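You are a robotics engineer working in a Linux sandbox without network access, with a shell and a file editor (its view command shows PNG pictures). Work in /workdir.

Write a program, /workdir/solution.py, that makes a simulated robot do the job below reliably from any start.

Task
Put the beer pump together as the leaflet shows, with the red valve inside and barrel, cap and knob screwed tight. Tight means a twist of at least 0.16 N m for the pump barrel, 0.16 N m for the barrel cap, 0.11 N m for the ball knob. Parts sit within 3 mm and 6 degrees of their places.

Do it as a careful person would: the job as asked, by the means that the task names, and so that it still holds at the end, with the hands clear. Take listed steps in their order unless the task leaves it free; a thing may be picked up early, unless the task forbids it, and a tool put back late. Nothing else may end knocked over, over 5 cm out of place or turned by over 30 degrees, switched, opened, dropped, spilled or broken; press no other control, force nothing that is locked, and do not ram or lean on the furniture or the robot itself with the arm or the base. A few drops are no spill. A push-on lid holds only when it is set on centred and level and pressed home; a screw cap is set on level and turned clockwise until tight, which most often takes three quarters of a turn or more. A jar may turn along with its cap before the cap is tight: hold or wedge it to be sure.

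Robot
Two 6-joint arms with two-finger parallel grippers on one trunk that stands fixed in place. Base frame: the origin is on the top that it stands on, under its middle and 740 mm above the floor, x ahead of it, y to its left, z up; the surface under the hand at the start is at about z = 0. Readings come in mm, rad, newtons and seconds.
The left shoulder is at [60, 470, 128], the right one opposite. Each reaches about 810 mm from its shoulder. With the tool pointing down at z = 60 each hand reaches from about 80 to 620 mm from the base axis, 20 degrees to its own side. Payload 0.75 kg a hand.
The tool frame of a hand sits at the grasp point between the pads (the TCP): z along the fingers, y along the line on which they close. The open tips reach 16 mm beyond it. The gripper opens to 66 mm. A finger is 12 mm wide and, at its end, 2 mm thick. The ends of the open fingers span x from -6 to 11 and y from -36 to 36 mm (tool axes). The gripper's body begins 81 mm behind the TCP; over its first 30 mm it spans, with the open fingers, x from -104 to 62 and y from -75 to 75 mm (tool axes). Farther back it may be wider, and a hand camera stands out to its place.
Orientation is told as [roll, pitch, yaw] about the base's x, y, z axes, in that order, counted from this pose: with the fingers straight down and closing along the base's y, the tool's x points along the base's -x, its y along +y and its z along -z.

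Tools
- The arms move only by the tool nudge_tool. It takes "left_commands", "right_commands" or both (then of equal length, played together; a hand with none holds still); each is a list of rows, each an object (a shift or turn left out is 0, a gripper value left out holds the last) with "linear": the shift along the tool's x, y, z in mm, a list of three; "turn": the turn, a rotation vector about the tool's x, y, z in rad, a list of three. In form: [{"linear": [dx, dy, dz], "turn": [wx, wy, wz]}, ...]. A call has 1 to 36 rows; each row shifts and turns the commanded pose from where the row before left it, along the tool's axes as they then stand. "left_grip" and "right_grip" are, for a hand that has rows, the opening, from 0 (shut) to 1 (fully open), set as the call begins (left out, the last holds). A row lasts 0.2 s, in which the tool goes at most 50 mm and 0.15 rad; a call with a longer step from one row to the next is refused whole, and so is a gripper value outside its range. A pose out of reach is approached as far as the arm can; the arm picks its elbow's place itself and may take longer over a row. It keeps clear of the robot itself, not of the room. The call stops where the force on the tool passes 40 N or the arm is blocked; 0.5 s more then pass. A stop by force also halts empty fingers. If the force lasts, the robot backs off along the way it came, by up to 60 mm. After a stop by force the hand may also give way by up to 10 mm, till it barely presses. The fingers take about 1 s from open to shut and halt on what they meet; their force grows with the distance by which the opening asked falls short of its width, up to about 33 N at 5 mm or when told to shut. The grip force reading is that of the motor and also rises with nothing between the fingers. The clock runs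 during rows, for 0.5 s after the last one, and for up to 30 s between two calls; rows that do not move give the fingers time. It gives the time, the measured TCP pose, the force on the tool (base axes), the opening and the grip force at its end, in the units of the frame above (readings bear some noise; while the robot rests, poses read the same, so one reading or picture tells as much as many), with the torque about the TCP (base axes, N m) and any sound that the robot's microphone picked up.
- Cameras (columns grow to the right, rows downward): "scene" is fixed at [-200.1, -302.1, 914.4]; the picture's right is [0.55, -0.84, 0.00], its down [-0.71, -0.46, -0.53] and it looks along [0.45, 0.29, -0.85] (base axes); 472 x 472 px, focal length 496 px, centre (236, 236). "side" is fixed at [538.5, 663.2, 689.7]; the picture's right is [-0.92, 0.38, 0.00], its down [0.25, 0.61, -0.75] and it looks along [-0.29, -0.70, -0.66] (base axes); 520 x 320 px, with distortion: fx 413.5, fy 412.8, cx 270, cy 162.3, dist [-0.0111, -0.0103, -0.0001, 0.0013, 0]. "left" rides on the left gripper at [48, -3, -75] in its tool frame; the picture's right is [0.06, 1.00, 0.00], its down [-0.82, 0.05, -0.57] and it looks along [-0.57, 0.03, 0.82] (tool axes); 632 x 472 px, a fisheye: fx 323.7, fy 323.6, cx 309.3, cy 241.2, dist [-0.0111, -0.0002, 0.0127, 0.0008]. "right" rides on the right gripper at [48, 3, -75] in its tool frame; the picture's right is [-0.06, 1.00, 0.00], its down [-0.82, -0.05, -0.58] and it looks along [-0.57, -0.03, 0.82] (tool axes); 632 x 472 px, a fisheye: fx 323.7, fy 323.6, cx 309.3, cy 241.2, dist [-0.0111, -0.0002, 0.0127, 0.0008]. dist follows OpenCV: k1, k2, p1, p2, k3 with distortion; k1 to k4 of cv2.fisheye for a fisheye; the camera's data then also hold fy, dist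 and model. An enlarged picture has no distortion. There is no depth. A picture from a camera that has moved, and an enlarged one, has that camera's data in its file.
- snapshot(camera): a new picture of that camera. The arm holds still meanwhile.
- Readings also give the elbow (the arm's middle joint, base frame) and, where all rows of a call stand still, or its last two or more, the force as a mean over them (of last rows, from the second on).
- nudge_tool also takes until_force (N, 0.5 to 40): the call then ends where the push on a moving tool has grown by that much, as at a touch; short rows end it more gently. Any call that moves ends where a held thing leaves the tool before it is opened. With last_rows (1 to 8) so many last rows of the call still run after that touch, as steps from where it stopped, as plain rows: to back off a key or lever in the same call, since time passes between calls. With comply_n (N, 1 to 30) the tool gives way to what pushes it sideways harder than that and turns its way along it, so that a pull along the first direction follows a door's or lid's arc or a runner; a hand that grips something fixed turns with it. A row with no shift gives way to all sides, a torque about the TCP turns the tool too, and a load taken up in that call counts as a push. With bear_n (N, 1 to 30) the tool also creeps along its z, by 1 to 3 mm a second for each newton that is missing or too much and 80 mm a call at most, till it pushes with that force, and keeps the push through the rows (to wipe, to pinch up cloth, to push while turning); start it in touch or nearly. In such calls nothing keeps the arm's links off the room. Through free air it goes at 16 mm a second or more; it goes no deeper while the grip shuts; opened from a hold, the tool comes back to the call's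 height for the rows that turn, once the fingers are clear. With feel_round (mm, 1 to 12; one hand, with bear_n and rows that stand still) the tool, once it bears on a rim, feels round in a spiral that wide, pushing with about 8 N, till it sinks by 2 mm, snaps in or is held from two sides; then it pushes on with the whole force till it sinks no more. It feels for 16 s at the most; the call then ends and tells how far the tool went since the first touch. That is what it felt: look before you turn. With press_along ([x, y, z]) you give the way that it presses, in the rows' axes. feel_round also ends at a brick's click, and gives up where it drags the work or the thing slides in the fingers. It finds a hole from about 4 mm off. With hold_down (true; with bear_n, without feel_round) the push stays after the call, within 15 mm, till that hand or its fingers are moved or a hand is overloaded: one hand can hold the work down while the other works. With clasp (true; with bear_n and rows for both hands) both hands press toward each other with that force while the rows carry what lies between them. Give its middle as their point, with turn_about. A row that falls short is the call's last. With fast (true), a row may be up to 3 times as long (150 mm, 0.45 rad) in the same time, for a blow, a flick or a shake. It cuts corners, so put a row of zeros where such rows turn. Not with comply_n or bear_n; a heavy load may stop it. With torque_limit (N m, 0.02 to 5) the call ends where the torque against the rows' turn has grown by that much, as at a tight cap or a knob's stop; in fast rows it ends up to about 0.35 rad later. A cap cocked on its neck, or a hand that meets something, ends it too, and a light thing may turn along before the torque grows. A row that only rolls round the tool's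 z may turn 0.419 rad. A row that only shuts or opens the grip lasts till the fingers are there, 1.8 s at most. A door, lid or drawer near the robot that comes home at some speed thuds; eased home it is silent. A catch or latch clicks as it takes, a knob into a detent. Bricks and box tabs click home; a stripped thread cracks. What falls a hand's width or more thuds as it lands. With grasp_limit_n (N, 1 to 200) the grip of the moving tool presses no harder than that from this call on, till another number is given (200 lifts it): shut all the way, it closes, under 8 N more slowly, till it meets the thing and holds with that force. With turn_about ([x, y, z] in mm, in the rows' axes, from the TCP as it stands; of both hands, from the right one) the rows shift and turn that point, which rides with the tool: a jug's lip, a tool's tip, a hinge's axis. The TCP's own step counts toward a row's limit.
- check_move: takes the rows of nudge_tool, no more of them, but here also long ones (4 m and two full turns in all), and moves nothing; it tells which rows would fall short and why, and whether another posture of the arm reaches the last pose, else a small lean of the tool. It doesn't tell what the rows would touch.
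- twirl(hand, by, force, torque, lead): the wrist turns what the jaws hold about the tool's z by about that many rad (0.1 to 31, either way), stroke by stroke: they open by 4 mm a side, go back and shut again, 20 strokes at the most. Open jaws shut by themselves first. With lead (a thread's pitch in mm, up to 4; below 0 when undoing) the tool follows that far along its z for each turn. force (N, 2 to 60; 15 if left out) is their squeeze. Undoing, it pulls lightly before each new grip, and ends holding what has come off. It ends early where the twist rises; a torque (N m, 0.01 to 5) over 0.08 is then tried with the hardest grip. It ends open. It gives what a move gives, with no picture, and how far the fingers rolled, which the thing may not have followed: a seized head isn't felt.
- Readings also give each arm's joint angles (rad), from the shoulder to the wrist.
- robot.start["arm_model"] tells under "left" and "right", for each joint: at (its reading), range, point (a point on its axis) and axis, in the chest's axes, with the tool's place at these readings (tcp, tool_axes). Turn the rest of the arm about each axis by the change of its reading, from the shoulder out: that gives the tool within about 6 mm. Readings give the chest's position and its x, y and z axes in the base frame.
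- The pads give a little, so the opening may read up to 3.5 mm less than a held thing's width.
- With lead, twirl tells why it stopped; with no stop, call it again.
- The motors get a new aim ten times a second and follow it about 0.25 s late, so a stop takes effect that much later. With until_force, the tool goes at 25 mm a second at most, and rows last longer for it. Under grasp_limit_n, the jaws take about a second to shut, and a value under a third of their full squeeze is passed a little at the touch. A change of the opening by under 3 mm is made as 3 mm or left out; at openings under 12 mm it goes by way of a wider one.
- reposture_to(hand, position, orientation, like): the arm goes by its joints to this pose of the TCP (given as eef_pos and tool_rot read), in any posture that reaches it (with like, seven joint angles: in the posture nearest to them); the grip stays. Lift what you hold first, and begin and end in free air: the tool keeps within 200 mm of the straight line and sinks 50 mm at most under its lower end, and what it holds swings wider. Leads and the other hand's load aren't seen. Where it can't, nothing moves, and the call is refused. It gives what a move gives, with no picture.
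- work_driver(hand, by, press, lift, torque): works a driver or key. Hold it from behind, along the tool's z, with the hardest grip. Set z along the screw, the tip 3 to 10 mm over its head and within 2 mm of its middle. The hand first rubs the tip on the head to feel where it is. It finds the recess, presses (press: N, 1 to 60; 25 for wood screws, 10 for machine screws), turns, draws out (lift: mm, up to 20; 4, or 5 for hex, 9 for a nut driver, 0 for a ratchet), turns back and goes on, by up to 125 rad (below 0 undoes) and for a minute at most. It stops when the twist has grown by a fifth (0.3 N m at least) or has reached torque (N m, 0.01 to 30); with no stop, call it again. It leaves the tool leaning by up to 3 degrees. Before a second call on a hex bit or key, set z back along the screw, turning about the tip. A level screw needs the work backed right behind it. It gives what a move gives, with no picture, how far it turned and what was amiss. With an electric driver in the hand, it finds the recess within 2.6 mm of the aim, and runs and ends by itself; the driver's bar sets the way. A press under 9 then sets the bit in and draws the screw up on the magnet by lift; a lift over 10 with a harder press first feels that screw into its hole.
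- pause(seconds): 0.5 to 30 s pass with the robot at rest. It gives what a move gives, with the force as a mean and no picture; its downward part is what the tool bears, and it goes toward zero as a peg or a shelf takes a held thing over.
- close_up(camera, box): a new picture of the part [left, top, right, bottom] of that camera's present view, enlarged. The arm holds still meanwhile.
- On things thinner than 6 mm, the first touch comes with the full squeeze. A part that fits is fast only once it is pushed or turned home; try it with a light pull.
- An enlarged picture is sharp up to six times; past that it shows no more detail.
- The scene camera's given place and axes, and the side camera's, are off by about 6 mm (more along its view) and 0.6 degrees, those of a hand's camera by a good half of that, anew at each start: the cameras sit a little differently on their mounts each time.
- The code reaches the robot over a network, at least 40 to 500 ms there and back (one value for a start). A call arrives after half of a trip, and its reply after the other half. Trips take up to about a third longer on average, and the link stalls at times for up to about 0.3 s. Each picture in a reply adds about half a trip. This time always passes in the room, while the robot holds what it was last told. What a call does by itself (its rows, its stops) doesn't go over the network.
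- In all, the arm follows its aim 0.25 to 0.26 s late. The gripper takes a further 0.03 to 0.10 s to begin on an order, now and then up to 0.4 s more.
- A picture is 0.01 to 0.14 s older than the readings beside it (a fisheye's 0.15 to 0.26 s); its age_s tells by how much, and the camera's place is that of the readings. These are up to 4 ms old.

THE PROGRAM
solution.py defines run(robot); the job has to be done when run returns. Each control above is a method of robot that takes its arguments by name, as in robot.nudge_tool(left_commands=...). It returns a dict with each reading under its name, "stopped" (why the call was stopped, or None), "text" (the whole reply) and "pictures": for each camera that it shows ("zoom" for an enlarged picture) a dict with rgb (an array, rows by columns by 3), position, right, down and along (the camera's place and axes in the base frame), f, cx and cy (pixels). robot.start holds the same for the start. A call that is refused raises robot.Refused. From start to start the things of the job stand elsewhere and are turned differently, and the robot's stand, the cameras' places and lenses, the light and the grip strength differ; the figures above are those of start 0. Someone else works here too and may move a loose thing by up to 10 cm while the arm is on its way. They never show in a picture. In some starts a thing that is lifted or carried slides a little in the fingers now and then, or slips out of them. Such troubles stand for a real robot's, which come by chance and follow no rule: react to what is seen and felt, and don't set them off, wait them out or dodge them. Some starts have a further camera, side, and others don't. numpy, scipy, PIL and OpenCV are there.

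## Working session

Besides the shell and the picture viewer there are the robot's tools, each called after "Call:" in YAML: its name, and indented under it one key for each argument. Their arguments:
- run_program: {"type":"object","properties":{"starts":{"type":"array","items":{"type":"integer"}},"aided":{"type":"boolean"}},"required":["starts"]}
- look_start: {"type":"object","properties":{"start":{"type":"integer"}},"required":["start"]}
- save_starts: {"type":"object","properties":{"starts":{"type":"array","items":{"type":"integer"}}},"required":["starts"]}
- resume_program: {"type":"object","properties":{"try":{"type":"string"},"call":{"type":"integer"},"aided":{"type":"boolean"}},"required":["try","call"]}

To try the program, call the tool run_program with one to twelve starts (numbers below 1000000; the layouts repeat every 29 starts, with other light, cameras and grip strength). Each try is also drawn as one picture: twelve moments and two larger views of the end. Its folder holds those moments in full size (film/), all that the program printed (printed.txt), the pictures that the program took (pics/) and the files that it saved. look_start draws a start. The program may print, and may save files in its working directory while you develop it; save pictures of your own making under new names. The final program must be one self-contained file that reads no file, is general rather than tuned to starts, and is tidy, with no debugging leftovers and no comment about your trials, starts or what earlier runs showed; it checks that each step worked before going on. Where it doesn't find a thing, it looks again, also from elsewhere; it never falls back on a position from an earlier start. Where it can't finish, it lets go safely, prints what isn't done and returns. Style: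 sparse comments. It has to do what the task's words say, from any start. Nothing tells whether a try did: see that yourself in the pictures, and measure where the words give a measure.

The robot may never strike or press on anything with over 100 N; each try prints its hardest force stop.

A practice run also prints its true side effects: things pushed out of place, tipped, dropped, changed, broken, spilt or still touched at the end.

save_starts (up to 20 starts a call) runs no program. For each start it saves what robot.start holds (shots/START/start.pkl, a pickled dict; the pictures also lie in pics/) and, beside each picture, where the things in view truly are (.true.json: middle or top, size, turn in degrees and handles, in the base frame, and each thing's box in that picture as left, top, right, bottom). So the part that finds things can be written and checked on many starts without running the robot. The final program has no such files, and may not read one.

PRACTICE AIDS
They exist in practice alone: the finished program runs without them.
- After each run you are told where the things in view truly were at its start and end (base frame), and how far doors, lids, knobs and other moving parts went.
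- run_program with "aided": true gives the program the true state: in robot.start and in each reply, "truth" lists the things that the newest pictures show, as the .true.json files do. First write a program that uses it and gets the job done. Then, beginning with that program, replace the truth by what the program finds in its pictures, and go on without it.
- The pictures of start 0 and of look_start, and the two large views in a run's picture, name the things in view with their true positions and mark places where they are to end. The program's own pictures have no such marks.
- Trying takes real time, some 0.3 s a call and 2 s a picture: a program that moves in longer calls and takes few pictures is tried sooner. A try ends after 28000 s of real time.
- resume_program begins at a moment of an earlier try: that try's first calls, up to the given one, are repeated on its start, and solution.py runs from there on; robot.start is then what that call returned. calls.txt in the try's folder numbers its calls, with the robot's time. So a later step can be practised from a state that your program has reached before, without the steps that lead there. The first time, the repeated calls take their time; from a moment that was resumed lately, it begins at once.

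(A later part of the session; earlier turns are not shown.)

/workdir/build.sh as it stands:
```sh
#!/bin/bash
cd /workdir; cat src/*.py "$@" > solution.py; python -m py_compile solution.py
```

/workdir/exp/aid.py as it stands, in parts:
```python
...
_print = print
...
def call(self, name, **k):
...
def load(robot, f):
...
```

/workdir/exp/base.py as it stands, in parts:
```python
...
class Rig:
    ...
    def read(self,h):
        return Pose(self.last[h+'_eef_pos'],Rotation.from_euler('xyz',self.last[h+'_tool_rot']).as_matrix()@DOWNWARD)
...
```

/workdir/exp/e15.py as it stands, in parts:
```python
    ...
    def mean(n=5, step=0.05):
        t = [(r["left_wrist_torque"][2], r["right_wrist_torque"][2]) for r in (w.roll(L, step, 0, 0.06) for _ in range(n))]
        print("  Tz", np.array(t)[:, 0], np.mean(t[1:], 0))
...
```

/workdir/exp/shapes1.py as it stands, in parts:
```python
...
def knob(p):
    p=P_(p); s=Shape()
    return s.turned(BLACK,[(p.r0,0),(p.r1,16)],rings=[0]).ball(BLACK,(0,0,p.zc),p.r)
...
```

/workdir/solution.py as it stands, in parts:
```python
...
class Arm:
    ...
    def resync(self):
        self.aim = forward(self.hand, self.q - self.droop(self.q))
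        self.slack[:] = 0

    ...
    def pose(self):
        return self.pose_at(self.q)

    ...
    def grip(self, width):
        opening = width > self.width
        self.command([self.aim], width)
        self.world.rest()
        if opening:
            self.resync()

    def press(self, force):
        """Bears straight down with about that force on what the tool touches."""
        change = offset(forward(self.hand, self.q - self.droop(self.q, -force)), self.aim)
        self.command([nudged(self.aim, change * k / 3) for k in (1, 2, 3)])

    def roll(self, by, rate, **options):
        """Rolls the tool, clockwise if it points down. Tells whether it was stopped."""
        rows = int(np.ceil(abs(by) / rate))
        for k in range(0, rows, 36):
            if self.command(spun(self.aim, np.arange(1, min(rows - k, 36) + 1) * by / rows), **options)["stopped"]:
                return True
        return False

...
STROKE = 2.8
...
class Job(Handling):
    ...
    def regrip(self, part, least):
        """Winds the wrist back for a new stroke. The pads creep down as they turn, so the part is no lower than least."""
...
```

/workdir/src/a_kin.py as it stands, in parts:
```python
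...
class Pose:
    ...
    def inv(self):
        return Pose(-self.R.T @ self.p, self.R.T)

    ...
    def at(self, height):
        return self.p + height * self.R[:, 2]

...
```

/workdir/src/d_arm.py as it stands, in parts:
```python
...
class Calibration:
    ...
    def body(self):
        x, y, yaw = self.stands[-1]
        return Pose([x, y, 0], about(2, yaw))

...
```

```bash
cd /workdir && sed -n '770,880p' runs/033_start13/trace.txt | cut -c1-170; sed -n '335,368p' runs/033_start13/trace.txt | cut -c1-170
```

```text
653 nudge left=1 t=1327.4 | l p [160.5 137.4 287.1] z [-0.5  0.6] F [0.8 1.1 0.2] tw -0.02 q6 2.79 w 56.8
654 pause seconds=0.7 t=1328.9 | l p [160.5 137.3 287.1] z [-0.3  0.6] F [-0.   1.1 -0.3] tw -0.02 q6 2.80 w 56.8
655 nudge left=1 left_grip=0.0 t=1330.2 | l p [160.4 136.3 286.8] z [-0.4  0.3] F [-0.   0.1  0.5] tw -0.03 q6 2.80 w 31.9
656 pause seconds=0.7 t=1331.6 | l p [160.4 136.3 286.8] z [-0.4  0.3] F [ 0.  -0.2  0.5] tw 0.02 q6 2.80 w 31.9
657 nudge left=3 t=1333.0 | l p [160.4 136.3 286.7] z [-0.5  0.3] F [ 1.4 -1.3  7.8] tw -0.02 q6 2.79 w 31.9
658 nudge torque_limit=0.125 left=36 t=1341.7 | l p [161.6 135.8 286.8] z [-0.2  0.2] F [ 0.8 -1.1  3.8] tw -0.14 q6 1.18 w 31.9 STOP stopped in row 22 (left hand): the t
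659 pause seconds=0.7 t=1343.2 | l p [161.6 135.8 286.8] z [-0.2  0.2] F [ 0.2 -0.8  1.8] tw -0.06 q6 1.18 w 31.9
   >>   stroke 40.7 rise -0.2 twist -0.06 True [ 1.46 -1.36]
660 nudge right=3 t=1344.5 | r p [159.2 137.3 234. ] z [-35.8  44.5] F [-1.4 -0.4  8.7] tw -0.10 q6 1.23 w 4.0
661 nudge left=3 t=1345.9 | l p [161.5 135.6 286.5] z [-0.2  0.1] F [ 0.4 -0.8 11.5] tw -0.07 q6 1.19 w 31.9
662 nudge left=1 t=1346.8 | l p [161.5 135.6 286.4] z [-0.1  0.2] F [-0.1 -0.4 11.6] tw 0.20 q6 1.18 w 31.9
663 nudge left=1 t=1347.8 | l p [161.6 135.5 286.4] z [-0.1  0.1] F [-0.4 -0.8 11.1] tw 0.12 q6 1.16 w 31.9
664 nudge left=1 t=1348.7 | l p [161.6 135.4 286.4] z [-0.1  0.1] F [-0.6 -1.1 11.3] tw 0.20 q6 1.13 w 31.9
665 nudge left=1 t=1349.6 | l p [161.6 135.4 286.4] z [-0.2  0.1] F [ 0.4 -0.8 11.3] tw 0.13 q6 1.11 w 31.9
666 nudge left=1 t=1350.6 | l p [161.6 135.3 286.4] z [-0.1  0.1] F [-0.6  0.  10.5] tw 0.17 q6 1.08 w 31.9
667 nudge left=1 t=1351.5 | l p [161.7 135.1 286.2] z [-0.1  0.1] F [ 0.8 -2.2 13.6] tw 0.16 q6 1.06 w 31.9
668 nudge left=1 t=1352.5 | l p [161.7 135.1 286.1] z [-0.1  0.1] F [ 0.2 -1.1 12.8] tw 0.17 q6 1.03 w 31.9
669 nudge left=1 t=1353.4 | l p [161.7 135.  286.1] z [-0.   0.1] F [ 1.1 -2.7 12.4] tw 0.15 q6 1.01 w 31.9
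   >>   tighten 13 [0.2  0.12 0.2  0.13 0.17 0.16 0.17 0.15]
670 nudge right=3 t=1354.8 | r p [159.3 136.8 233.7] z [-35.8  44.4] F [ 1.3  3.1 14.4] tw -0.19 q6 1.23 w 4.2
671 nudge left=3 t=1356.1 | l p [161.5 134.9 286. ] z [0.  0.1] F [ 0.9  0.3 13.3] tw -0.07 q6 1.01 w 31.9
672 nudge left=1 t=1357.0 | l p [161.5 134.8 285.9] z [-0.   0.1] F [-0.1 -0.6 15.5] tw 0.14 q6 1.01 w 31.9
673 nudge left=1 t=1358.0 | l p [161.5 134.8 285.9] z [0. 0.] F [-0.3 -2.7 15.6] tw 0.13 q6 0.98 w 31.9
674 nudge left=1 t=1358.9 | l p [161.5 134.7 285.9] z [-0.   0.1] F [ 0.8 -0.6 13.6] tw 0.15 q6 0.96 w 31.9
675 nudge left=1 t=1359.9 | l p [161.5 134.7 285.9] z [-0.1  0. ] F [-1.  -1.  13.5] tw 0.14 q6 0.93 w 31.9
676 nudge left=1 t=1360.8 | l p [161.5 134.6 285.9] z [-0.  0.] F [-0.7 -1.7 13.7] tw 0.09 q6 0.91 w 31.7
677 nudge left=1 t=1361.8 | l p [161.4 134.6 285.8] z [-0.1 -0. ] F [-0.6 -0.5 13.7] tw 0.13 q6 0.88 w 31.7
678 nudge left=1 t=1362.7 | l p [161.5 134.6 286.1] z [-0.1 -0. ] F [-0.6  0.2 15.2] tw 0.19 q6 0.85 w 31.7
679 nudge left=1 t=1363.6 | l p [161.6 134.5 286.1] z [-0.  0.] F [-0.2 -0.8 15.5] tw 0.14 q6 0.83 w 31.7
   >>   tighten 15 [0.14 0.13 0.15 0.14 0.09 0.13 0.19 0.14]
680 nudge right=3 t=1365.0 | r p [159.  136.8 226.4] z [-35.6  44.3] F [-0.5  1.2 16.5] tw -0.28 q6 1.23 w 4.4
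681 nudge left=3 t=1366.3 | l p [161.5 134.2 285.9] z [ 0.1 -0.1] F [-0.1 -0.1 15.4] tw -0.08 q6 0.83 w 31.7
682 nudge left=1 t=1367.4 | l p [161.6 134.2 285.9] z [-0.1 -0.1] F [-0.8 -0.2 13.8] tw 0.12 q6 0.82 w 31.7
683 nudge left=1 t=1368.3 | l p [161.6 134.1 285.9] z [ 0.  -0.1] F [ 0.3 -2.5 18.1] tw 0.15 q6 0.80 w 31.7
684 nudge left=1 t=1369.2 | l p [161.7 133.9 285.9] z [-0.  0.] F [-0.7 -0.6 15.4] tw 0.14 q6 0.77 w 31.7
685 nudge left=1 t=1370.2 | l p [161.8 133.7 285.8] z [-0. -0.] F [-0.3 -0.8 16.7] tw 0.14 q6 0.74 w 31.7
686 nudge left=1 t=1371.1 | l p [161.9 133.6 285.8] z [ 0.1 -0.1] F [-0.3 -0.5 15.6] tw 0.14 q6 0.72 w 31.7
687 nudge left=1 t=1372.1 | l p [161.9 133.6 285.8] z [ 0.1 -0.2] F [-0.2 -2.2 18.6] tw 0.10 q6 0.70 w 31.7
688 nudge left=1 t=1373.0 | l p [161.8 133.4 285.6] z [-0.1  0.1] F [-1.3  0.3 14.6] tw 0.19 q6 0.67 w 31.7
689 nudge left=1 t=1373.9 | l p [161.8 133.3 285.6] z [-0.1  0. ] F [ 1.  -1.6 18.1] tw 0.11 q6 0.64 w 31.7
   >>   tighten 17 [0.12 0.15 0.14 0.14 0.14 0.1  0.19 0.11]
690 nudge right=3 t=1375.5 | r p [159.3 136.9 224.6] z [-35.6  44.3] F [ 0.3 -0.1  0.4] tw -0.18 q6 1.24 w 4.0
691 nudge left=3 t=1376.8 | l p [161.8 133.5 285.8] z [-0. -0.] F [-0.4  1.   7.3] tw -0.13 q6 0.64 w 31.7
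692 nudge torque_limit=0.125 left=36 t=1380.0 | l p [161.4 133.1 286. ] z [-0.  -0.1] F [-0.9 -0.5  0.3] tw -0.12 q6 0.16 w 31.7 STOP stopped in row 8 (left hand): the to
693 pause seconds=0.7 t=1381.4 | l p [161.4 133.  286.1] z [-0.  -0.1] F [-0.2  0.8  0.4] tw -0.12 q6 0.17 w 31.7
   >>   stroke 41.2 rise -0.9 twist -0.12 True [ 1.3  -4.14]
694 nudge right=3 t=1382.8 | r p [158.8 137.6 224.9] z [-35.5  44.3] F [-0.5 -2.6  9.2] tw -0.18 q6 1.24 w 4.0
695 nudge left=3 t=1384.1 | l p [161.4 133.1 285.7] z [-0.1  0. ] F [ 0.2 -0.7 14.4] tw -0.09 q6 0.17 w 31.7
696 nudge left=1 t=1385.0 | l p [161.4 133.2 285.6] z [-0.1 -0.1] F [ 0.3 -0.5 13.8] tw 0.11 q6 0.17 w 31.7
697 nudge left=1 t=1386.0 | l p [161.4 133.3 285.6] z [-0.1 -0. ] F [ 0.   0.3 10.8] tw 0.17 q6 0.14 w 31.7
698 nudge left=1 t=1386.9 | l p [161.4 133.3 285.6] z [-0.2  0.1] F [-0.5 -1.  11. ] tw 0.17 q6 0.11 w 31.7
699 nudge left=1 t=1387.8 | l p [161.4 133.3 285.6] z [-0.1  0. ] F [-0.1 -2.  15. ] tw 0.10 q6 0.09 w 31.7
700 nudge left=1 t=1388.9 | l p [161.4 133.3 285.6] z [-0. -0.] F [-0.9  1.2 12.9] tw 0.15 q6 0.06 w 31.7
701 nudge left=1 t=1389.8 | l p [161.4 133.2 285.6] z [-0.1  0. ] F [ 0.  -1.2 13.5] tw 0.09 q6 0.04 w 31.7
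702 nudge left=1 t=1390.7 | l p [161.4 133.2 285.6] z [-0.1 -0. ] F [-0.5 -1.2 12.8] tw 0.10 q6 0.01 w 31.7
703 nudge left=1 t=1391.7 | l p [161.4 133.3 285.5] z [-0.1 -0. ] F [-0.2 -1.  12.7] tw 0.15 q6 -0.01 w 31.7
   >>   tighten 13 [0.11 0.17 0.17 0.1  0.15 0.09 0.1  0.15]
704 nudge right=3 t=1393.0 | r p [158.9 138.1 224.4] z [-35.3  44.4] F [-1.2 -3.9  0.1] tw 0.01 q6 1.25 w 3.8
705 nudge left=3 t=1394.4 | l p [161.5 133.4 285.7] z [ 0. -0.] F [-0.2 -0.2  8.8] tw -0.11 q6 -0.01 w 31.5
706 nudge torque_limit=0.125 left=35 t=1395.9 | l p [161.3 133.3 285.8] z [-0.1 -0.1] F [0.1 0.2 2.8] tw -0.12 q6 -0.16 w 31.5 STOP stopped in row 3 (left hand): the torq
707 pause seconds=0.7 t=1397.3 | l p [161.3 133.3 285.9] z [-0.1 -0.1] F [-0.1  0.9  0.2] tw -0.06 q6 -0.16 w 31.5
   >>   stroke 41.3 rise -1.1 twist -0.06 True [ 1.22 -3.83]
708 nudge right=3 t=1398.7 | r p [158.8 137.9 224.5] z [-35.3  44.4] F [2.2 5.6 9.4] tw -0.04 q6 1.25 w 4.0
709 nudge left=3 t=1400.0 | l p [161.3 133.1 285.5] z [-0.1  0. ] F [-0.5  0.3 11. ] tw -0.04 q6 -0.16 w 31.5
710 nudge left=1 t=1401.0 | l p [161.3 133.1 285.4] z [-0.1  0. ] F [ 0.3 -0.7 13.5] tw 0.14 q6 -0.17 w 31.5
711 nudge left=1 t=1401.9 | l p [161.3 133.1 285.4] z [-0.  0.] F [ 0.6 -2.4 14.8] tw 0.16 q6 -0.20 w 31.5
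712 nudge left=1 t=1402.9 | l p [161.4 133.1 285.4] z [-0.1 -0.1] F [-0.5 -1.1 14.7] tw 0.23 q6 -0.22 w 31.5
713 nudge left=1 t=1403.8 | l p [161.4 133.1 285.4] z [ 0.  -0.1] F [ 0.3 -2.3 14.9] tw 0.16 q6 -0.25 w 31.5
714 nudge left=1 t=1404.8 | l p [161.4 133.2 285.4] z [-0.1 -0.1] F [ 0.1 -0.7 12.1] tw 0.17 q6 -0.27 w 31.5
715 nudge left=1 t=1405.7 | l p [161.4 133.2 285.4] z [0.1 0. ] F [-0.5 -0.9 13.2] tw 0.24 q6 -0.29 w 31.5
716 nudge left=1 t=1406.6 | l p [161.4 133.1 285.4] z [-0.  -0.1] F [ 0.1 -0.7 12. ] tw 0.17 q6 -0.32 w 31.5
717 nudge left=1 t=1407.6 | l p [161.4 133.1 285.3] z [-0. -0.] F [-2.3  2.  11.4] tw 0.19 q6 -0.34 w 31.5
   >>   tighten 13 [0.14 0.16 0.23 0.16 0.17 0.24 0.17 0.19]
718 nudge right=3 t=1408.9 | r p [158.8 137.5 223.3] z [-35.   44.5] F [ 2.1  6.3 14.4] tw -0.14 q6 1.26 w 4.0
719 nudge left=3 t=1410.2 | l p [161.4 132.8 285.2] z [0.  0.1] F [-1.1  2.4 12.1] tw -0.12 q6 -0.35 w 31.5
720 nudge left=1 t=1411.2 | l p [161.3 132.8 285.2] z [0.  0.2] F [-0.7 -0.9 14. ] tw 0.14 q6 -0.36 w 31.5
721 nudge left=1 t=1412.1 | l p [161.4 132.8 285.2] z [0.1 0.2] F [-0.4 -2.2 15.7] tw 0.13 q6 -0.39 w 31.5
722 nudge left=1 t=1413.1 | l p [161.3 132.7 285.2] z [0.1 0.1] F [-0.3  0.8 12.9] tw 0.11 q6 -0.41 w 31.5
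723 nudge left=1 t=1414.0 | l p [161.3 132.8 285.1] z [0.  0.1] F [-0.3 -1.2 14.5] tw 0.18 q6 -0.43 w 31.5
724 nudge left=1 t=1415.0 | l p [161.3 132.8 285.1] z [0.1 0. ] F [-1.  -0.1 13.6] tw 0.14 q6 -0.46 w 31.5
725 nudge left=1 t=1415.9 | l p [161.3 132.8 285.1] z [0.  0.1] F [-0.9  0.4 13.1] tw 0.12 q6 -0.49 w 31.5
726 nudge left=1 t=1416.8 | l p [161.3 132.8 285.1] z [0.  0.1] F [-1.8 -0.9 13.9] tw 0.17 q6 -0.51 w 31.5
727 nudge left=1 t=1417.8 | l p [161.3 132.8 285.1] z [0.  0.1] F [-1.1  0.4 12.8] tw 0.17 q6 -0.54 w 31.5
   >>   tighten 15 [0.14 0.13 0.11 0.18 0.14 0.12 0.17 0.17]
728 nudge right=3 t=1419.1 | r p [159.1 137.1 221.8] z [-34.8  44.4] F [-1.1  1.3 20.3] tw -0.23 q6 1.27 w 4.0
729 nudge left=3 t=1420.5 | l p [161.1 132.8 285. ] z [0.  0.2] F [-0.4  0.5 16.1] tw 0.06 q6 -0.54 w 31.5
730 nudge left=1 t=1421.4 | l p [161.1 132.8 284.9] z [0.  0.2] F [-1.   1.7 14.8] tw 0.13 q6 -0.55 w 31.5
731 nudge left=1 t=1422.3 | l p [161.1 132.8 285. ] z [-0.   0.2] F [-0.1 -1.5 16.9] tw 0.16 q6 -0.57 w 31.5
732 nudge left=1 t=1423.2 | l p [161.  132.8 285. ] z [0.1 0.2] F [-1.5  0.1 16.5] tw 0.19 q6 -0.60 w 31.5
733 nudge left=1 t=1424.2 | l p [160.9 132.8 284.9] z [-0.   0.2] F [-1.5  1.  15.4] tw 0.17 q6 -0.62 w 31.5
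734 nudge left=1 t=1425.1 | l p [160.9 132.8 284.9] z [0.1 0.2] F [-1.9  0.3 17.3] tw 0.19 q6 -0.65 w 31.5
735 nudge left=1 t=1426.1 | l p [160.9 132.7 284.8] z [0.1 0.2] F [-1.  -0.7 17.2] tw 0.18 q6 -0.67 w 31.5
736 nudge left=1 t=1427.0 | l p [160.9 132.8 284.8] z [0.  0.3] F [-1.6 -1.1 17.8] tw 0.26 q6 -0.70 w 31.5
737 nudge left=1 t=1428.0 | l p [160.9 132.7 284.8] z [0.  0.2] F [ 0.  -0.1 17. ] tw 0.19 q6 -0.73 w 31.5
   >>   tighten 17 [0.13 0.16 0.19 0.17 0.19 0.18 0.26 0.19]
738 nudge right=3 t=1429.3 | r p [159.1 137.1 221.6] z [-34.8  44.3] F [0.4 1.6 1.5] tw -0.00 q6 1.27 w 3.8
739 pause seconds=0.7 t=1430.7 | r p [159.2 137.  221.6] z [-34.8  44.4] F [ 0.5  1.6 -0.3] tw -0.02 q6 1.27 w 3.8
740 nudge left=3 t=1432.1 | l p [160.9 132.8 285. ] z [0.1 0.2] F [0.1 0.1 3.8] tw 0.00 q6 -0.73 w 31.5
741 nudge left=1 left_grip=0.864 t=1433.4 | l p [160.9 132.7 285. ] z [0.1 0.2] F [-0.1 -0.1  0.9] tw -0.03 q6 -0.73 w 57.6
742 pause seconds=0.7 t=1434.8 | l p [160.9 132.7 285. ] z [0.1 0.2] F [-0.1 -0.1  0. ] tw 0.00 q6 -0.73 w 57.6
743 nudge left=5 t=1436.6 | l p [161.  132.7 327.2] z [-0.   0.5] F [-2.3  5.3 -4.5] tw -0.01 q6 -0.73 w 57.6
744 nudge right=1 right_grip=0.455 t=1437.9 | r p [159.  137.1 222. ] z [-34.8  44.4] F [0.9 2.2 0.5] tw -0.06 q6 1.27 w 29.8
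745 pause seconds=0.7 t=1439.4 | r p [159.  137.  221.9] z [-34.8  44.4] F [1.1 2.3 0.6] tw -0.03 q6 1.27 w 29.8
746 nudge right=5 t=1441.2 | r p [186.7 104.  226. ] z [-34.9  44.3] F [ 3.3  6.7 -0.3] tw -0.04 q6 1.25 w 29.8
747 nudge left=12 left_grip=1.0 t=1444.4 | l p [150.6 349.6 303.8] z [ 10.7 -13.3] F [ 0.1 -1.2  1.9] tw -0.01 q6 0.09 w 65.9
748 nudge right=31 t=1452.5 | r p [176.3  86.3 335.6] z [-7.5 33.1] F [ 0.3 -1.   1.8] tw 0.05 q6 0.01 w 29.8
749 pause seconds=0.7 t=1453.9 | r p [176.3  86.2 333.8] z [-7.6 32.8] F [-0.1 -1.4  0.2] tw 0.03 q6 0.01 w 29.8
750 close camera=right box=[271, 98, 393, 231] t=None pic 61
   >> measure ball knob 0.95 0.96 [ 1.97 -0.54  0.03] [-0.01 -0.01]
   >> The ball knob is in place.
751 nudge right=15 right_grip=1.0 t=1458.4 | r p [ 150.6 -350.6  298.1] z [10.2 13.3] F [-0.1  1.4  2.8] tw -0.06 q6 -0.01 w 65.7
278 pause seconds=0.7 t=613.7 | l p [169.9 139.7 178.4] z [0.1 0.2] F [ 0.8 -3.4  1.1] tw 0.00 q6 2.77 w 59.3
279 nudge left=1 t=614.6 | l p [169.4 140.7 178.2] z [0.  0.4] F [-0.1 -3.3  1.7] tw 0.01 q6 2.77 w 59.3
280 pause seconds=0.7 t=616.0 | l p [169.3 140.9 178. ] z [-0.1  0.4] F [ 1.2 -3.3  1. ] tw 0.03 q6 2.77 w 59.3
281 nudge left=1 t=617.0 | l p [168.3 140.7 177.8] z [-0.3  0.3] F [ 0.5 -2.5  1.2] tw 0.02 q6 2.77 w 59.3
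282 pause seconds=0.7 t=618.4 | l p [168.3 140.8 177.8] z [-0.3  0.3] F [ 0.3 -2.   0.5] tw 0.06 q6 2.77 w 59.3
283 nudge left=1 t=619.4 | l p [169.  140.1 177.8] z [-0.1  0.1] F [ 0.  -1.7  1.3] tw 0.01 q6 2.77 w 59.3
284 pause seconds=0.7 t=620.8 | l p [169.2 139.6 177.6] z [-0.1 -0.1] F [ 0.6 -2.8  1.2] tw 0.05 q6 2.77 w 59.3
285 nudge left=1 left_grip=0.0 t=622.1 | l p [164.5 138.8 177.6] z [-0.7  0. ] F [-1.5 -2.3  1.2] tw -0.01 q6 2.77 w 37.2
286 pause seconds=0.7 t=623.6 | l p [164.5 138.9 177.6] z [-0.6  0. ] F [-2.1 -1.7  0.5] tw -0.05 q6 2.77 w 37.2
287 nudge left=3 t=624.9 | l p [164.1 138.8 177.4] z [-0.7  0. ] F [-1.9  0.3  6. ] tw -0.00 q6 2.77 w 37.2
288 nudge torque_limit=0.2 left=36 t=633.7 | l p [162.5 137.5 176. ] z [-0.7 -0. ] F [ 0.5 -1.   0.7] tw -0.25 q6 0.37 w 36.5 STOP stopped in row 31 (left hand): the torq
289 pause seconds=0.7 t=635.1 | l p [162.4 137.5 176. ] z [-0.7 -0. ] F [ 0.2 -0.3  0.2] tw -0.23 q6 0.37 w 36.5
   >>   stroke 19.1 rise -2.1 twist -0.23 True [-6.52 -2.78]
290 nudge left=3 t=636.5 | l p [162.4 137.4 176. ] z [-0.7 -0. ] F [ 1.3 -3.1  5.7] tw -0.14 q6 0.37 w 36.5
291 nudge left=1 t=637.4 | l p [162.4 137.4 176. ] z [-0.7 -0. ] F [ 0.3 -3.   6.1] tw 0.11 q6 0.37 w 36.5
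292 nudge left=1 t=638.4 | l p [162.4 137.5 175.9] z [-0.7  0.1] F [-1.7 -0.3  4.5] tw 0.29 q6 0.35 w 36.5
293 nudge left=1 t=639.3 | l p [162.4 137.4 175.9] z [-0.7  0.1] F [-1.1 -1.2  5.3] tw 0.33 q6 0.32 w 36.5
294 nudge left=1 t=640.2 | l p [162.3 137.4 175.9] z [-0.7  0.1] F [-0.2  0.1  6.4] tw 0.36 q6 0.30 w 36.5
295 nudge left=1 t=641.2 | l p [162.3 137.4 175.9] z [-0.7  0.1] F [-1.8 -2.3  3. ] tw 0.40 q6 0.27 w 36.5
   >>   tighten 7.0 [0.11 0.29 0.33 0.36 0.4 ]
296 pause seconds=0.7 t=642.6 | l p [162.3 137.4 175.9] z [-0.7  0.1] F [-0.7 -0.2  4.3] tw 0.33 q6 0.27 w 36.5
297 nudge left=3 t=643.9 | l p [162.4 137.4 175.9] z [-0.7  0.1] F [ 0.  -1.   0.3] tw -0.16 q6 0.27 w 36.5
298 nudge left=1 left_grip=0.894 t=645.3 | l p [162.4 137.4 175.9] z [-0.7  0.1] F [ 0.3 -0.   0.1] tw -0.05 q6 0.27 w 59.5
299 pause seconds=0.7 t=646.7 | l p [162.4 137.4 175.9] z [-0.7  0.1] F [0.3 0.3 0.4] tw -0.09 q6 0.27 w 59.5
300 nudge left=6 t=648.7 | l p [162.9 138.  233.3] z [-0.8  0.5] F [-0.2  1.6 -1.9] tw 0.03 q6 0.28 w 59.5
301 nudge right=1 right_grip=0.576 t=650.0 | r p [179.4  93.5  36.6] z [-20.5  43.7] F [-0.5 -0.7 -0.4] tw 0.05 q6 -2.05 w 37.8
302 pause seconds=0.7 t=651.5 | r p [179.5  93.6  36.6] z [-20.6  43.7] F [-1.  -1.  -0.1] tw 0.03 q6 -2.05 w 37.8
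303 nudge right=5 t=653.2 | r p [195.6  58.4  56.3] z [-20.6  43.7] F [ 2.7  5.6 -1.7] tw -0.06 q6 -2.06 w 37.8
304 nudge left=8 left_grip=1.0 t=655.6 | l p [149.  351.  302.6] z [ 11.  -13.2] F [-0.6 -1.8  2.1] tw 0.05 q6 0.11 w 65.9
305 nudge right=5 t=658.1 | r p [195.6  46.3 183.6] z [-25.9  44.7] F [-0.7 -0.3 -3.3] tw 0.06 q6 -1.99 w 37.8
306 pause seconds=0.7 t=659.5 | r p [195.7  46.3 184.1] z [-25.9  44.8] F [-0.4 -0.1 -3.3] tw 0.02 q6 -1.99 w 37.8
307 close camera=right box=[205, 0, 339, 272] t=None pic 46
   >> measure pump barrel 0.92 0.95 [-8.02 -3.48  1.24] [-0.01  0.01]
   >> The pump barrel is in place.
```

```bash
cd /workdir && ls -t exp | head -20; grep -l "load(robot" exp/* | head; sed -n 1,60p $(grep -l "load(robot" $(ls -t exp/*.py) | grep -v aid.py | head -1); sed -n '655,662p' runs/033_start13/calls.txt | cut -c1-150
```

```text
aid.py
e16.py
e15.py
e14.py
e13.py
w.py
e12.py
e11.py
e10.py
e8.py
e9.py
e7.py
e6.py
shapes1.py
cal_011_start0.pkl
e5.py
cal_010_start0.pkl
cal9.pkl
e4.py
e3.py
exp/aid.py
exp/e10.py
exp/e11.py
exp/e12.py
exp/e13.py
exp/e14.py
exp/e15.py
exp/e16.py
exp/e6.py
exp/e7.py
def torques(a, r):
    p, R, elbow, wrist, axes = chain(a.hand, a.q)
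    O = np.array([shoulder(a.hand)] * 2 + [elbow] + [wrist] * 3)
    return np.cross(axes, p - O) / 1000, axes
def run(robot):
    w = W.load(robot, "/workdir/runs/025_start0/ck_cap_tight.pkl"); L, R = w.arms
    q0 = L.aim_q.copy()
    def show(tag):
        r = w.call("pause", seconds=1.5); Jv, Jw = torques(L, r)
        tau = Jv @ L.force + Jw @ vec(*r["left_wrist_torque"])
        print(tag, "lag", ((L.aim_q - L.q) * 1000).round(1), "tau", tau.round(2), "F", L.force.round(1), L.pose.p.round(1))
    show("start")
    Jv, _ = torques(L, None); print(Jv[:, 2])
    for F in (4, 8, 12, 16, 20, 12, 4, 0):
        L.command([forward("left", q0 - 7e-3 * F * Jv[:, 2])]); show(F)
    for j in (0, 3, 4, 5):
        for d in (0.012, -0.012):
            L.command([forward("left", q0 + d * np.eye(6)[j])]); show((j, d))
655 1330.2 s nudge_tool
656 1331.6 s pause
657 1333.0 s nudge_tool
658 1341.7 s nudge_tool
659 1343.2 s pause
660 1344.5 s nudge_tool
661 1345.9 s nudge_tool
662 1346.8 s nudge_tool
```

```bash
cd /workdir && cp solution.py /tmp/sol_033.py && cat > exp/e17.py <<'EOF'
def yaws(w):
    r = w.call("snapshot", camera="scene"); T = r.get("truth") or []
    T = T["things"] if isinstance(T, dict) else T
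    return {t["name"].split()[-1]: (t["yaw"], t["centre"][2]) for t in T if t["name"] in ("ball knob", "pump plunger", "beer pump body")}
def plateau(w, tag, n=16, step=0.025):
    a = w.top; t = []; q0 = a.rolled; z0 = (a.pose.p[2], w.helper.pose.p[2])
    for k in range(n): a.roll(step, step); t.append(a.twist)
    r = w.last
    _print(tag, "mean %.3f" % np.mean(t[2:]), "rolled %.2f" % (a.rolled - q0), "Fz", r[a.hand + "_ft_force"][2], r[w.helper.hand + "_ft_force"][2], "grip", r[a.hand + "_gripper_force"], r[w.helper.hand + "_gripper_force"],
           "dz %.1f %.1f" % (a.pose.p[2] - z0[0], w.helper.pose.p[2] - z0[1]), yaws(w))
def rewind(w):
    w.regrip(w.knob, -0.5)
def stops(w, push, rate):
    a = w.top
    for lim in (0.1, 0.125, 0.15, 0.18, 0.22):
        if a.rolled > STROKE - 0.8: rewind(w)
        a.press(push); a.roll(0.006, 0.006); t0 = a.twist; q0 = a.rolled
        s = a.roll(0.6, rate, torque_limit=lim)
        _print("  push", push, "rate", rate, "limit", lim, "start %.2f" % t0, "stopped", s, "rolled %.2f" % (a.rolled - q0), "twist %.2f" % a.twist)
        if not s: break
def run(robot):
    w = load(robot, "/workdir/runs/033_start13/ck_knob_on.pkl"); a, h = w.top, w.helper
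    a.resync(); _print(yaws(w))
    for push in (3, 8, 14):
        a.press(push); plateau(w, "held push %d" % push)
    rewind(w)
    for push, rate in ((3, 0.03), (12, 0.03), (12, 0.2)): stops(w, push, rate)
    rewind(w)
    g = h.steadies; h.grip(30)
    for push in (3, 8, 14):
        a.press(push); plateau(w, "free push %d" % push)
    rewind(w)
    stops(w, 12, 0.03)
    a.press(0); a.grip(57); plateau(w, "air")
    for lim in (0.02, 0.04, 0.06):
        a.resync(); a.roll(-0.8, 0.2); a.press(0); q0 = a.rolled
        _print("air limit", lim, a.roll(0.8, 0.03, torque_limit=lim), a.rolled - q0)
EOF
./build.sh exp/aid.py exp/e17.py
```

```text
(no output)
```

Call:
resume_program:
  try: "033_start13"
  call: 659
  aided: true

```text
start 13: the program ran to its end; ended at 1603 s after 201 calls; force stops 0; side effects: none; picture: runs/034_start13/film.png
truly, at the start (base frame, mm): check valve middle [368.0, 322.0, 12.0], turned -34.0 degrees; pump plunger middle [329.0, 88.0, 88.0], turned -93.0 degrees; pump barrel middle [283.0, -305.0, 21.0], turned 46.0 degrees; barrel cap middle [405.0, -180.0, 12.0], turned 58.0 degrees; ball knob middle [121.0, -33.0, 17.0], turned -170.0 degrees; beer pump body middle [293.0, -50.0, 42.0], turned -90.0 degrees; drying block middle [315.0, 195.0, 9.0], turned -90.0 degrees; leaflet middle [554.0, 19.0, 133.0], turned -89.0 degrees
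truly, at the end (base frame, mm): check valve middle [163.0, 133.0, 83.0], turned -114.0 degrees; pump plunger middle [163.0, 132.0, 182.0], turned 85.0 degrees; pump barrel middle [163.0, 133.0, 137.0], turned 99.0 degrees; barrel cap middle [163.0, 133.0, 202.0], turned -107.0 degrees; ball knob middle [163.0, 132.0, 282.0], turned -157.0 degrees; beer pump body middle [147.0, 127.0, 42.0], turned -72.0 degrees; drying block middle [315.0, 195.0, 9.0], turned -90.0 degrees; leaflet middle [554.0, 19.0, 133.0], turned -89.0 degrees
{'plunger': (59.0, 182.0), 'knob': (-178.0, 282.0), 'body': (-69.0, 42.0)}
held push 3 mean 0.142 rolled 0.38 Fz 1.6 -0.6 grip 22.7 23.4 dz -0.4 -0.1 {'plunger': (38.0, 182.0), 'knob': (160.0, 282.0), 'body': (-69.0, 42.0)}
held push 8 mean 0.150 rolled 0.38 Fz 11.4 0.1 grip 23.0 22.7 dz -0.0 -0.1 {'plunger': (16.0, 182.0), 'knob': (138.0, 282.0), 'body': (-70.0, 42.0)}
held push 14 mean 0.165 rolled 0.39 Fz 11.9 0.2 grip 23.3 22.9 dz -0.5 -0.1 {'plunger': (-4.0, 182.0), 'knob': (116.0, 282.0), 'body': (-70.0, 42.0)}
  push 3 rate 0.03 limit 0.1 start 0.04 stopped False rolled 0.60 twist 0.12
  push 12 rate 0.03 limit 0.1 start -0.05 stopped True rolled 0.03 twist -0.11
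  push 12 rate 0.03 limit 0.125 start -0.05 stopped True rolled 0.21 twist -0.12
  push 12 rate 0.03 limit 0.15 start -0.02 stopped True rolled 0.45 twist -0.09
  push 12 rate 0.03 limit 0.18 start -0.01 stopped False rolled 0.59 twist 0.18
  push 12 rate 0.2 limit 0.1 start -0.04 stopped True rolled 0.06 twist -0.12
  push 12 rate 0.2 limit 0.125 start 0.02 stopped True rolled 0.53 twist -0.11
  push 12 rate 0.2 limit 0.15 start -0.10 stopped False rolled 0.59 twist 0.17
free push 3 mean 0.061 rolled 0.39 Fz 2.5 0.1 grip 23.5 0.0 dz -0.2 -0.3 {'plunger': (163.0, 182.0), 'knob': (-79.0, 282.0), 'body': (-71.0, 42.0)}
free push 8 mean 0.060 rolled 0.39 Fz 6.2 -0.1 grip 23.0 0.0 dz -0.3 -0.0 {'plunger': (140.0, 182.0), 'knob': (-101.0, 282.0), 'body': (-71.0, 42.0)}
free push 14 mean 0.094 rolled 0.39 Fz 11.3 0.3 grip 23.4 0.1 dz -0.3 0.1 {'plunger': (118.0, 182.0), 'knob': (-123.0, 282.0), 'body': (-72.0, 42.0)}
  push 12 rate 0.03 limit 0.1 start 0.02 stopped False rolled 0.60 twist 0.06
air mean 0.033 rolled 0.39 Fz -1.0 -0.1 grip 0.1 0.1 dz 0.1 -0.0 {'plunger': (85.0, 182.0), 'knob': (-157.0, 282.0), 'body': (-72.0, 42.0)}
air limit 0.02 False 0.7990207387897215
air limit 0.04 False 0.7985676182277288
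air limit 0.06 False 0.8024555279005392
```

```bash
cd /workdir && python - <<'EOF'
s=open('exp/e17.py').read()
s=s[:s.index('def run(robot)')]+'''def run(robot):
    w = load(robot, "/workdir/runs/033_start13/ck_knob_on.pkl"); a, h = w.top, w.helper
    a.resync(); _print(yaws(w))
    for depth in (19, 21, 23):
        w.knob.holds[0] = (27.2, 34, depth)
        a.press(0); a.held.pose = Pose(a.pose.inv()(w.body.pose.at(259)) * (0, 0, 1), a.held.pose.R)
        w.regrip(w.knob, 0)
        _print("depth", depth, "width", a.width, "z", a.pose.p[2], "true depth", a.pose.p[2] - 286.2)
        for push in (14, 22, 30):
            a.press(push); plateau(w, "  push %d" % push, 14); _print("    z %.1f width %.1f" % (a.pose.p[2], a.width), a.pose.p[:2], w.last["left_ft_force"])
        h.press(7); plateau(w, "  helper 7", 14); h.press(0)
    a.press(0)
'''
open('exp/e18.py','w').write(s)
EOF
./build.sh exp/aid.py exp/e18.py
```

```text
(no output)
```

Call:
resume_program:
  try: "033_start13"
  call: 659
  aided: true

```text
start 13: the program crashed; ended at 1378 s after 30 calls; force stops 0; side effects: kp plunger is still touched; kp knob is still touched; picture: runs/035_start13/film.png
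truly, at the start (base frame, mm): check valve middle [368.0, 322.0, 12.0], turned -34.0 degrees; pump plunger middle [329.0, 88.0, 88.0], turned -93.0 degrees; pump barrel middle [283.0, -305.0, 21.0], turned 46.0 degrees; barrel cap middle [405.0, -180.0, 12.0], turned 58.0 degrees; ball knob middle [121.0, -33.0, 17.0], turned -170.0 degrees; beer pump body middle [293.0, -50.0, 42.0], turned -90.0 degrees; drying block middle [315.0, 195.0, 9.0], turned -90.0 degrees; leaflet middle [554.0, 19.0, 133.0], turned -89.0 degrees
truly, at the end (base frame, mm): pump plunger middle [163.0, 133.0, 182.0], turned 45.0 degrees; pump barrel middle [163.0, 134.0, 137.0], turned 101.0 degrees; barrel cap middle [163.0, 134.0, 202.0], turned -105.0 degrees; ball knob middle [162.0, 133.0, 282.0], turned 165.0 degrees; beer pump body middle [147.0, 128.0, 42.0], turned -69.0 degrees; drying block middle [315.0, 195.0, 9.0], turned -90.0 degrees; leaflet middle [554.0, 19.0, 133.0], turned -89.0 degrees
{'plunger': (59.0, 182.0), 'knob': (-178.0, 282.0), 'body': (-69.0, 42.0)}
depth 19 width 33.4 z 304.7722153683755 true depth 18.57221536837551
  push 14 mean 0.144 rolled 0.34 Fz 14.0 -0.1 grip 23.3 22.4 dz -0.6 -0.0 {'plunger': (45.0, 182.0), 'knob': (165.0, 282.0), 'body': (-69.0, 42.0)}
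Traceback (most recent call last):
  File "solution.py", line 2149, in run
    a.press(push); plateau(w, "  push %d" % push, 14); _print("    z %.1f width %.1f" % (a.pose.p[2], a.width), a.pose.p[:2], w.last["left_ft_force"])
                                                                                                                              ~~~~~~^^^^^^^^^^^^^^^^^
KeyError: 'left_ft_force'
```

```bash
cd /workdir && sed -i 's/, w.last\["left_ft_force"\])/)/' exp/e18.py && ./build.sh exp/aid.py exp/e18.py
```

```text
(no output)
```

Call:
resume_program:
  try: "033_start13"
  call: 659
  aided: true

```text
start 13: the program ran to its end; ended at 1589 s after 242 calls; force stops 0; side effects: kp plunger is still touched; kp knob is still touched; picture: runs/036_start13/film.png
truly, at the start (base frame, mm): check valve middle [368.0, 322.0, 12.0], turned -34.0 degrees; pump plunger middle [329.0, 88.0, 88.0], turned -93.0 degrees; pump barrel middle [283.0, -305.0, 21.0], turned 46.0 degrees; barrel cap middle [405.0, -180.0, 12.0], turned 58.0 degrees; ball knob middle [121.0, -33.0, 17.0], turned -170.0 degrees; beer pump body middle [293.0, -50.0, 42.0], turned -90.0 degrees; drying block middle [315.0, 195.0, 9.0], turned -90.0 degrees; leaflet middle [554.0, 19.0, 133.0], turned -89.0 degrees
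truly, at the end (base frame, mm): pump plunger middle [163.0, 133.0, 182.0], turned -153.0 degrees; pump barrel middle [163.0, 133.0, 137.0], turned 99.0 degrees; barrel cap middle [163.0, 133.0, 202.0], turned -107.0 degrees; ball knob middle [162.0, 133.0, 282.0], turned -44.0 degrees; beer pump body middle [147.0, 128.0, 42.0], turned -71.0 degrees; drying block middle [315.0, 195.0, 9.0], turned -90.0 degrees; leaflet middle [554.0, 19.0, 133.0], turned -89.0 degrees
{'plunger': (59.0, 182.0), 'knob': (-178.0, 282.0), 'body': (-69.0, 42.0)}
depth 19 width 33.2 z 305.44425279990486 true depth 19.24425279990487
  push 14 mean 0.143 rolled 0.34 Fz 12.7 -0.1 grip 22.9 22.7 dz -0.6 -0.0 {'plunger': (45.0, 182.0), 'knob': (165.0, 282.0), 'body': (-69.0, 42.0)}
    z 304.6 width 33.1 [161.39 137.4 ]
  push 22 mean 0.167 rolled 0.33 Fz 18.2 -0.4 grip 22.6 23.0 dz -1.3 -0.0 {'plunger': (30.0, 182.0), 'knob': (148.0, 282.0), 'body': (-70.0, 42.0)}
    z 303.1 width 33.1 [162.36 136.61]
  push 30 mean 0.181 rolled 0.33 Fz 26.9 1.1 grip 22.9 22.9 dz -0.6 -0.0 {'plunger': (15.0, 182.0), 'knob': (129.0, 281.0), 'body': (-70.0, 42.0)}
    z 301.9 width 33.2 [162.85 136.23]
  helper 7 mean 0.174 rolled 0.34 Fz 24.7 7.0 grip 23.2 23.2 dz -0.3 -0.7 {'plunger': (-2.0, 182.0), 'knob': (110.0, 281.0), 'body': (-70.0, 42.0)}
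depth 21 width 32.9 z 307.1221296690742 true depth 20.922129669074195
  push 14 mean 0.146 rolled 0.34 Fz 12.9 -0.6 grip 23.0 23.2 dz -0.1 -0.0 {'plunger': (-22.0, 182.0), 'knob': (90.0, 282.0), 'body': (-70.0, 42.0)}
    z 306.4 width 32.9 [160.68 136.79]
  push 22 mean 0.177 rolled 0.33 Fz 17.3 -1.1 grip 23.0 23.0 dz -0.8 -0.0 {'plunger': (-39.0, 182.0), 'knob': (72.0, 281.0), 'body': (-70.0, 42.0)}
    z 305.4 width 33.1 [161.16 136.39]
  push 30 mean 0.185 rolled 0.34 Fz 22.4 -1.3 grip 22.5 23.4 dz -0.9 -0.0 {'plunger': (-58.0, 182.0), 'knob': (54.0, 281.0), 'body': (-70.0, 42.0)}
    z 302.2 width 33.2 [162.03 135.71]
  helper 7 mean 0.184 rolled 0.34 Fz 23.7 7.4 grip 22.5 23.1 dz -0.2 -0.4 {'plunger': (-75.0, 182.0), 'knob': (33.0, 281.0), 'body': (-71.0, 42.0)}
depth 23 width 27.0 z 312.9044374864556 true depth 26.704437486455618
  push 14 mean 0.162 rolled 0.34 Fz 13.2 -1.3 grip 23.1 22.6 dz -0.0 -0.5 {'plunger': (-95.0, 182.0), 'knob': (14.0, 282.0), 'body': (-71.0, 42.0)}
    z 312.8 width 26.8 [159.89 136.27]
  push 22 mean 0.156 rolled 0.33 Fz 21.0 -2.4 grip 23.0 23.3 dz 0.1 0.1 {'plunger': (-114.0, 182.0), 'knob': (-5.0, 281.0), 'body': (-71.0, 42.0)}
    z 312.7 width 26.8 [160.08 136.17]
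  push 30 mean 0.204 rolled 0.33 Fz 33.4 -0.5 grip 22.4 22.9 dz -0.1 -0.0 {'plunger': (-133.0, 182.0), 'knob': (-24.0, 281.0), 'body': (-71.0, 42.0)}
    z 312.6 width 26.8 [160.38 135.77]
  helper 7 mean 0.205 rolled 0.34 Fz 30.5 6.6 grip 22.8 22.9 dz -0.1 -0.4 {'plunger': (-153.0, 182.0), 'knob': (-44.0, 281.0), 'body': (-71.0, 42.0)}
```

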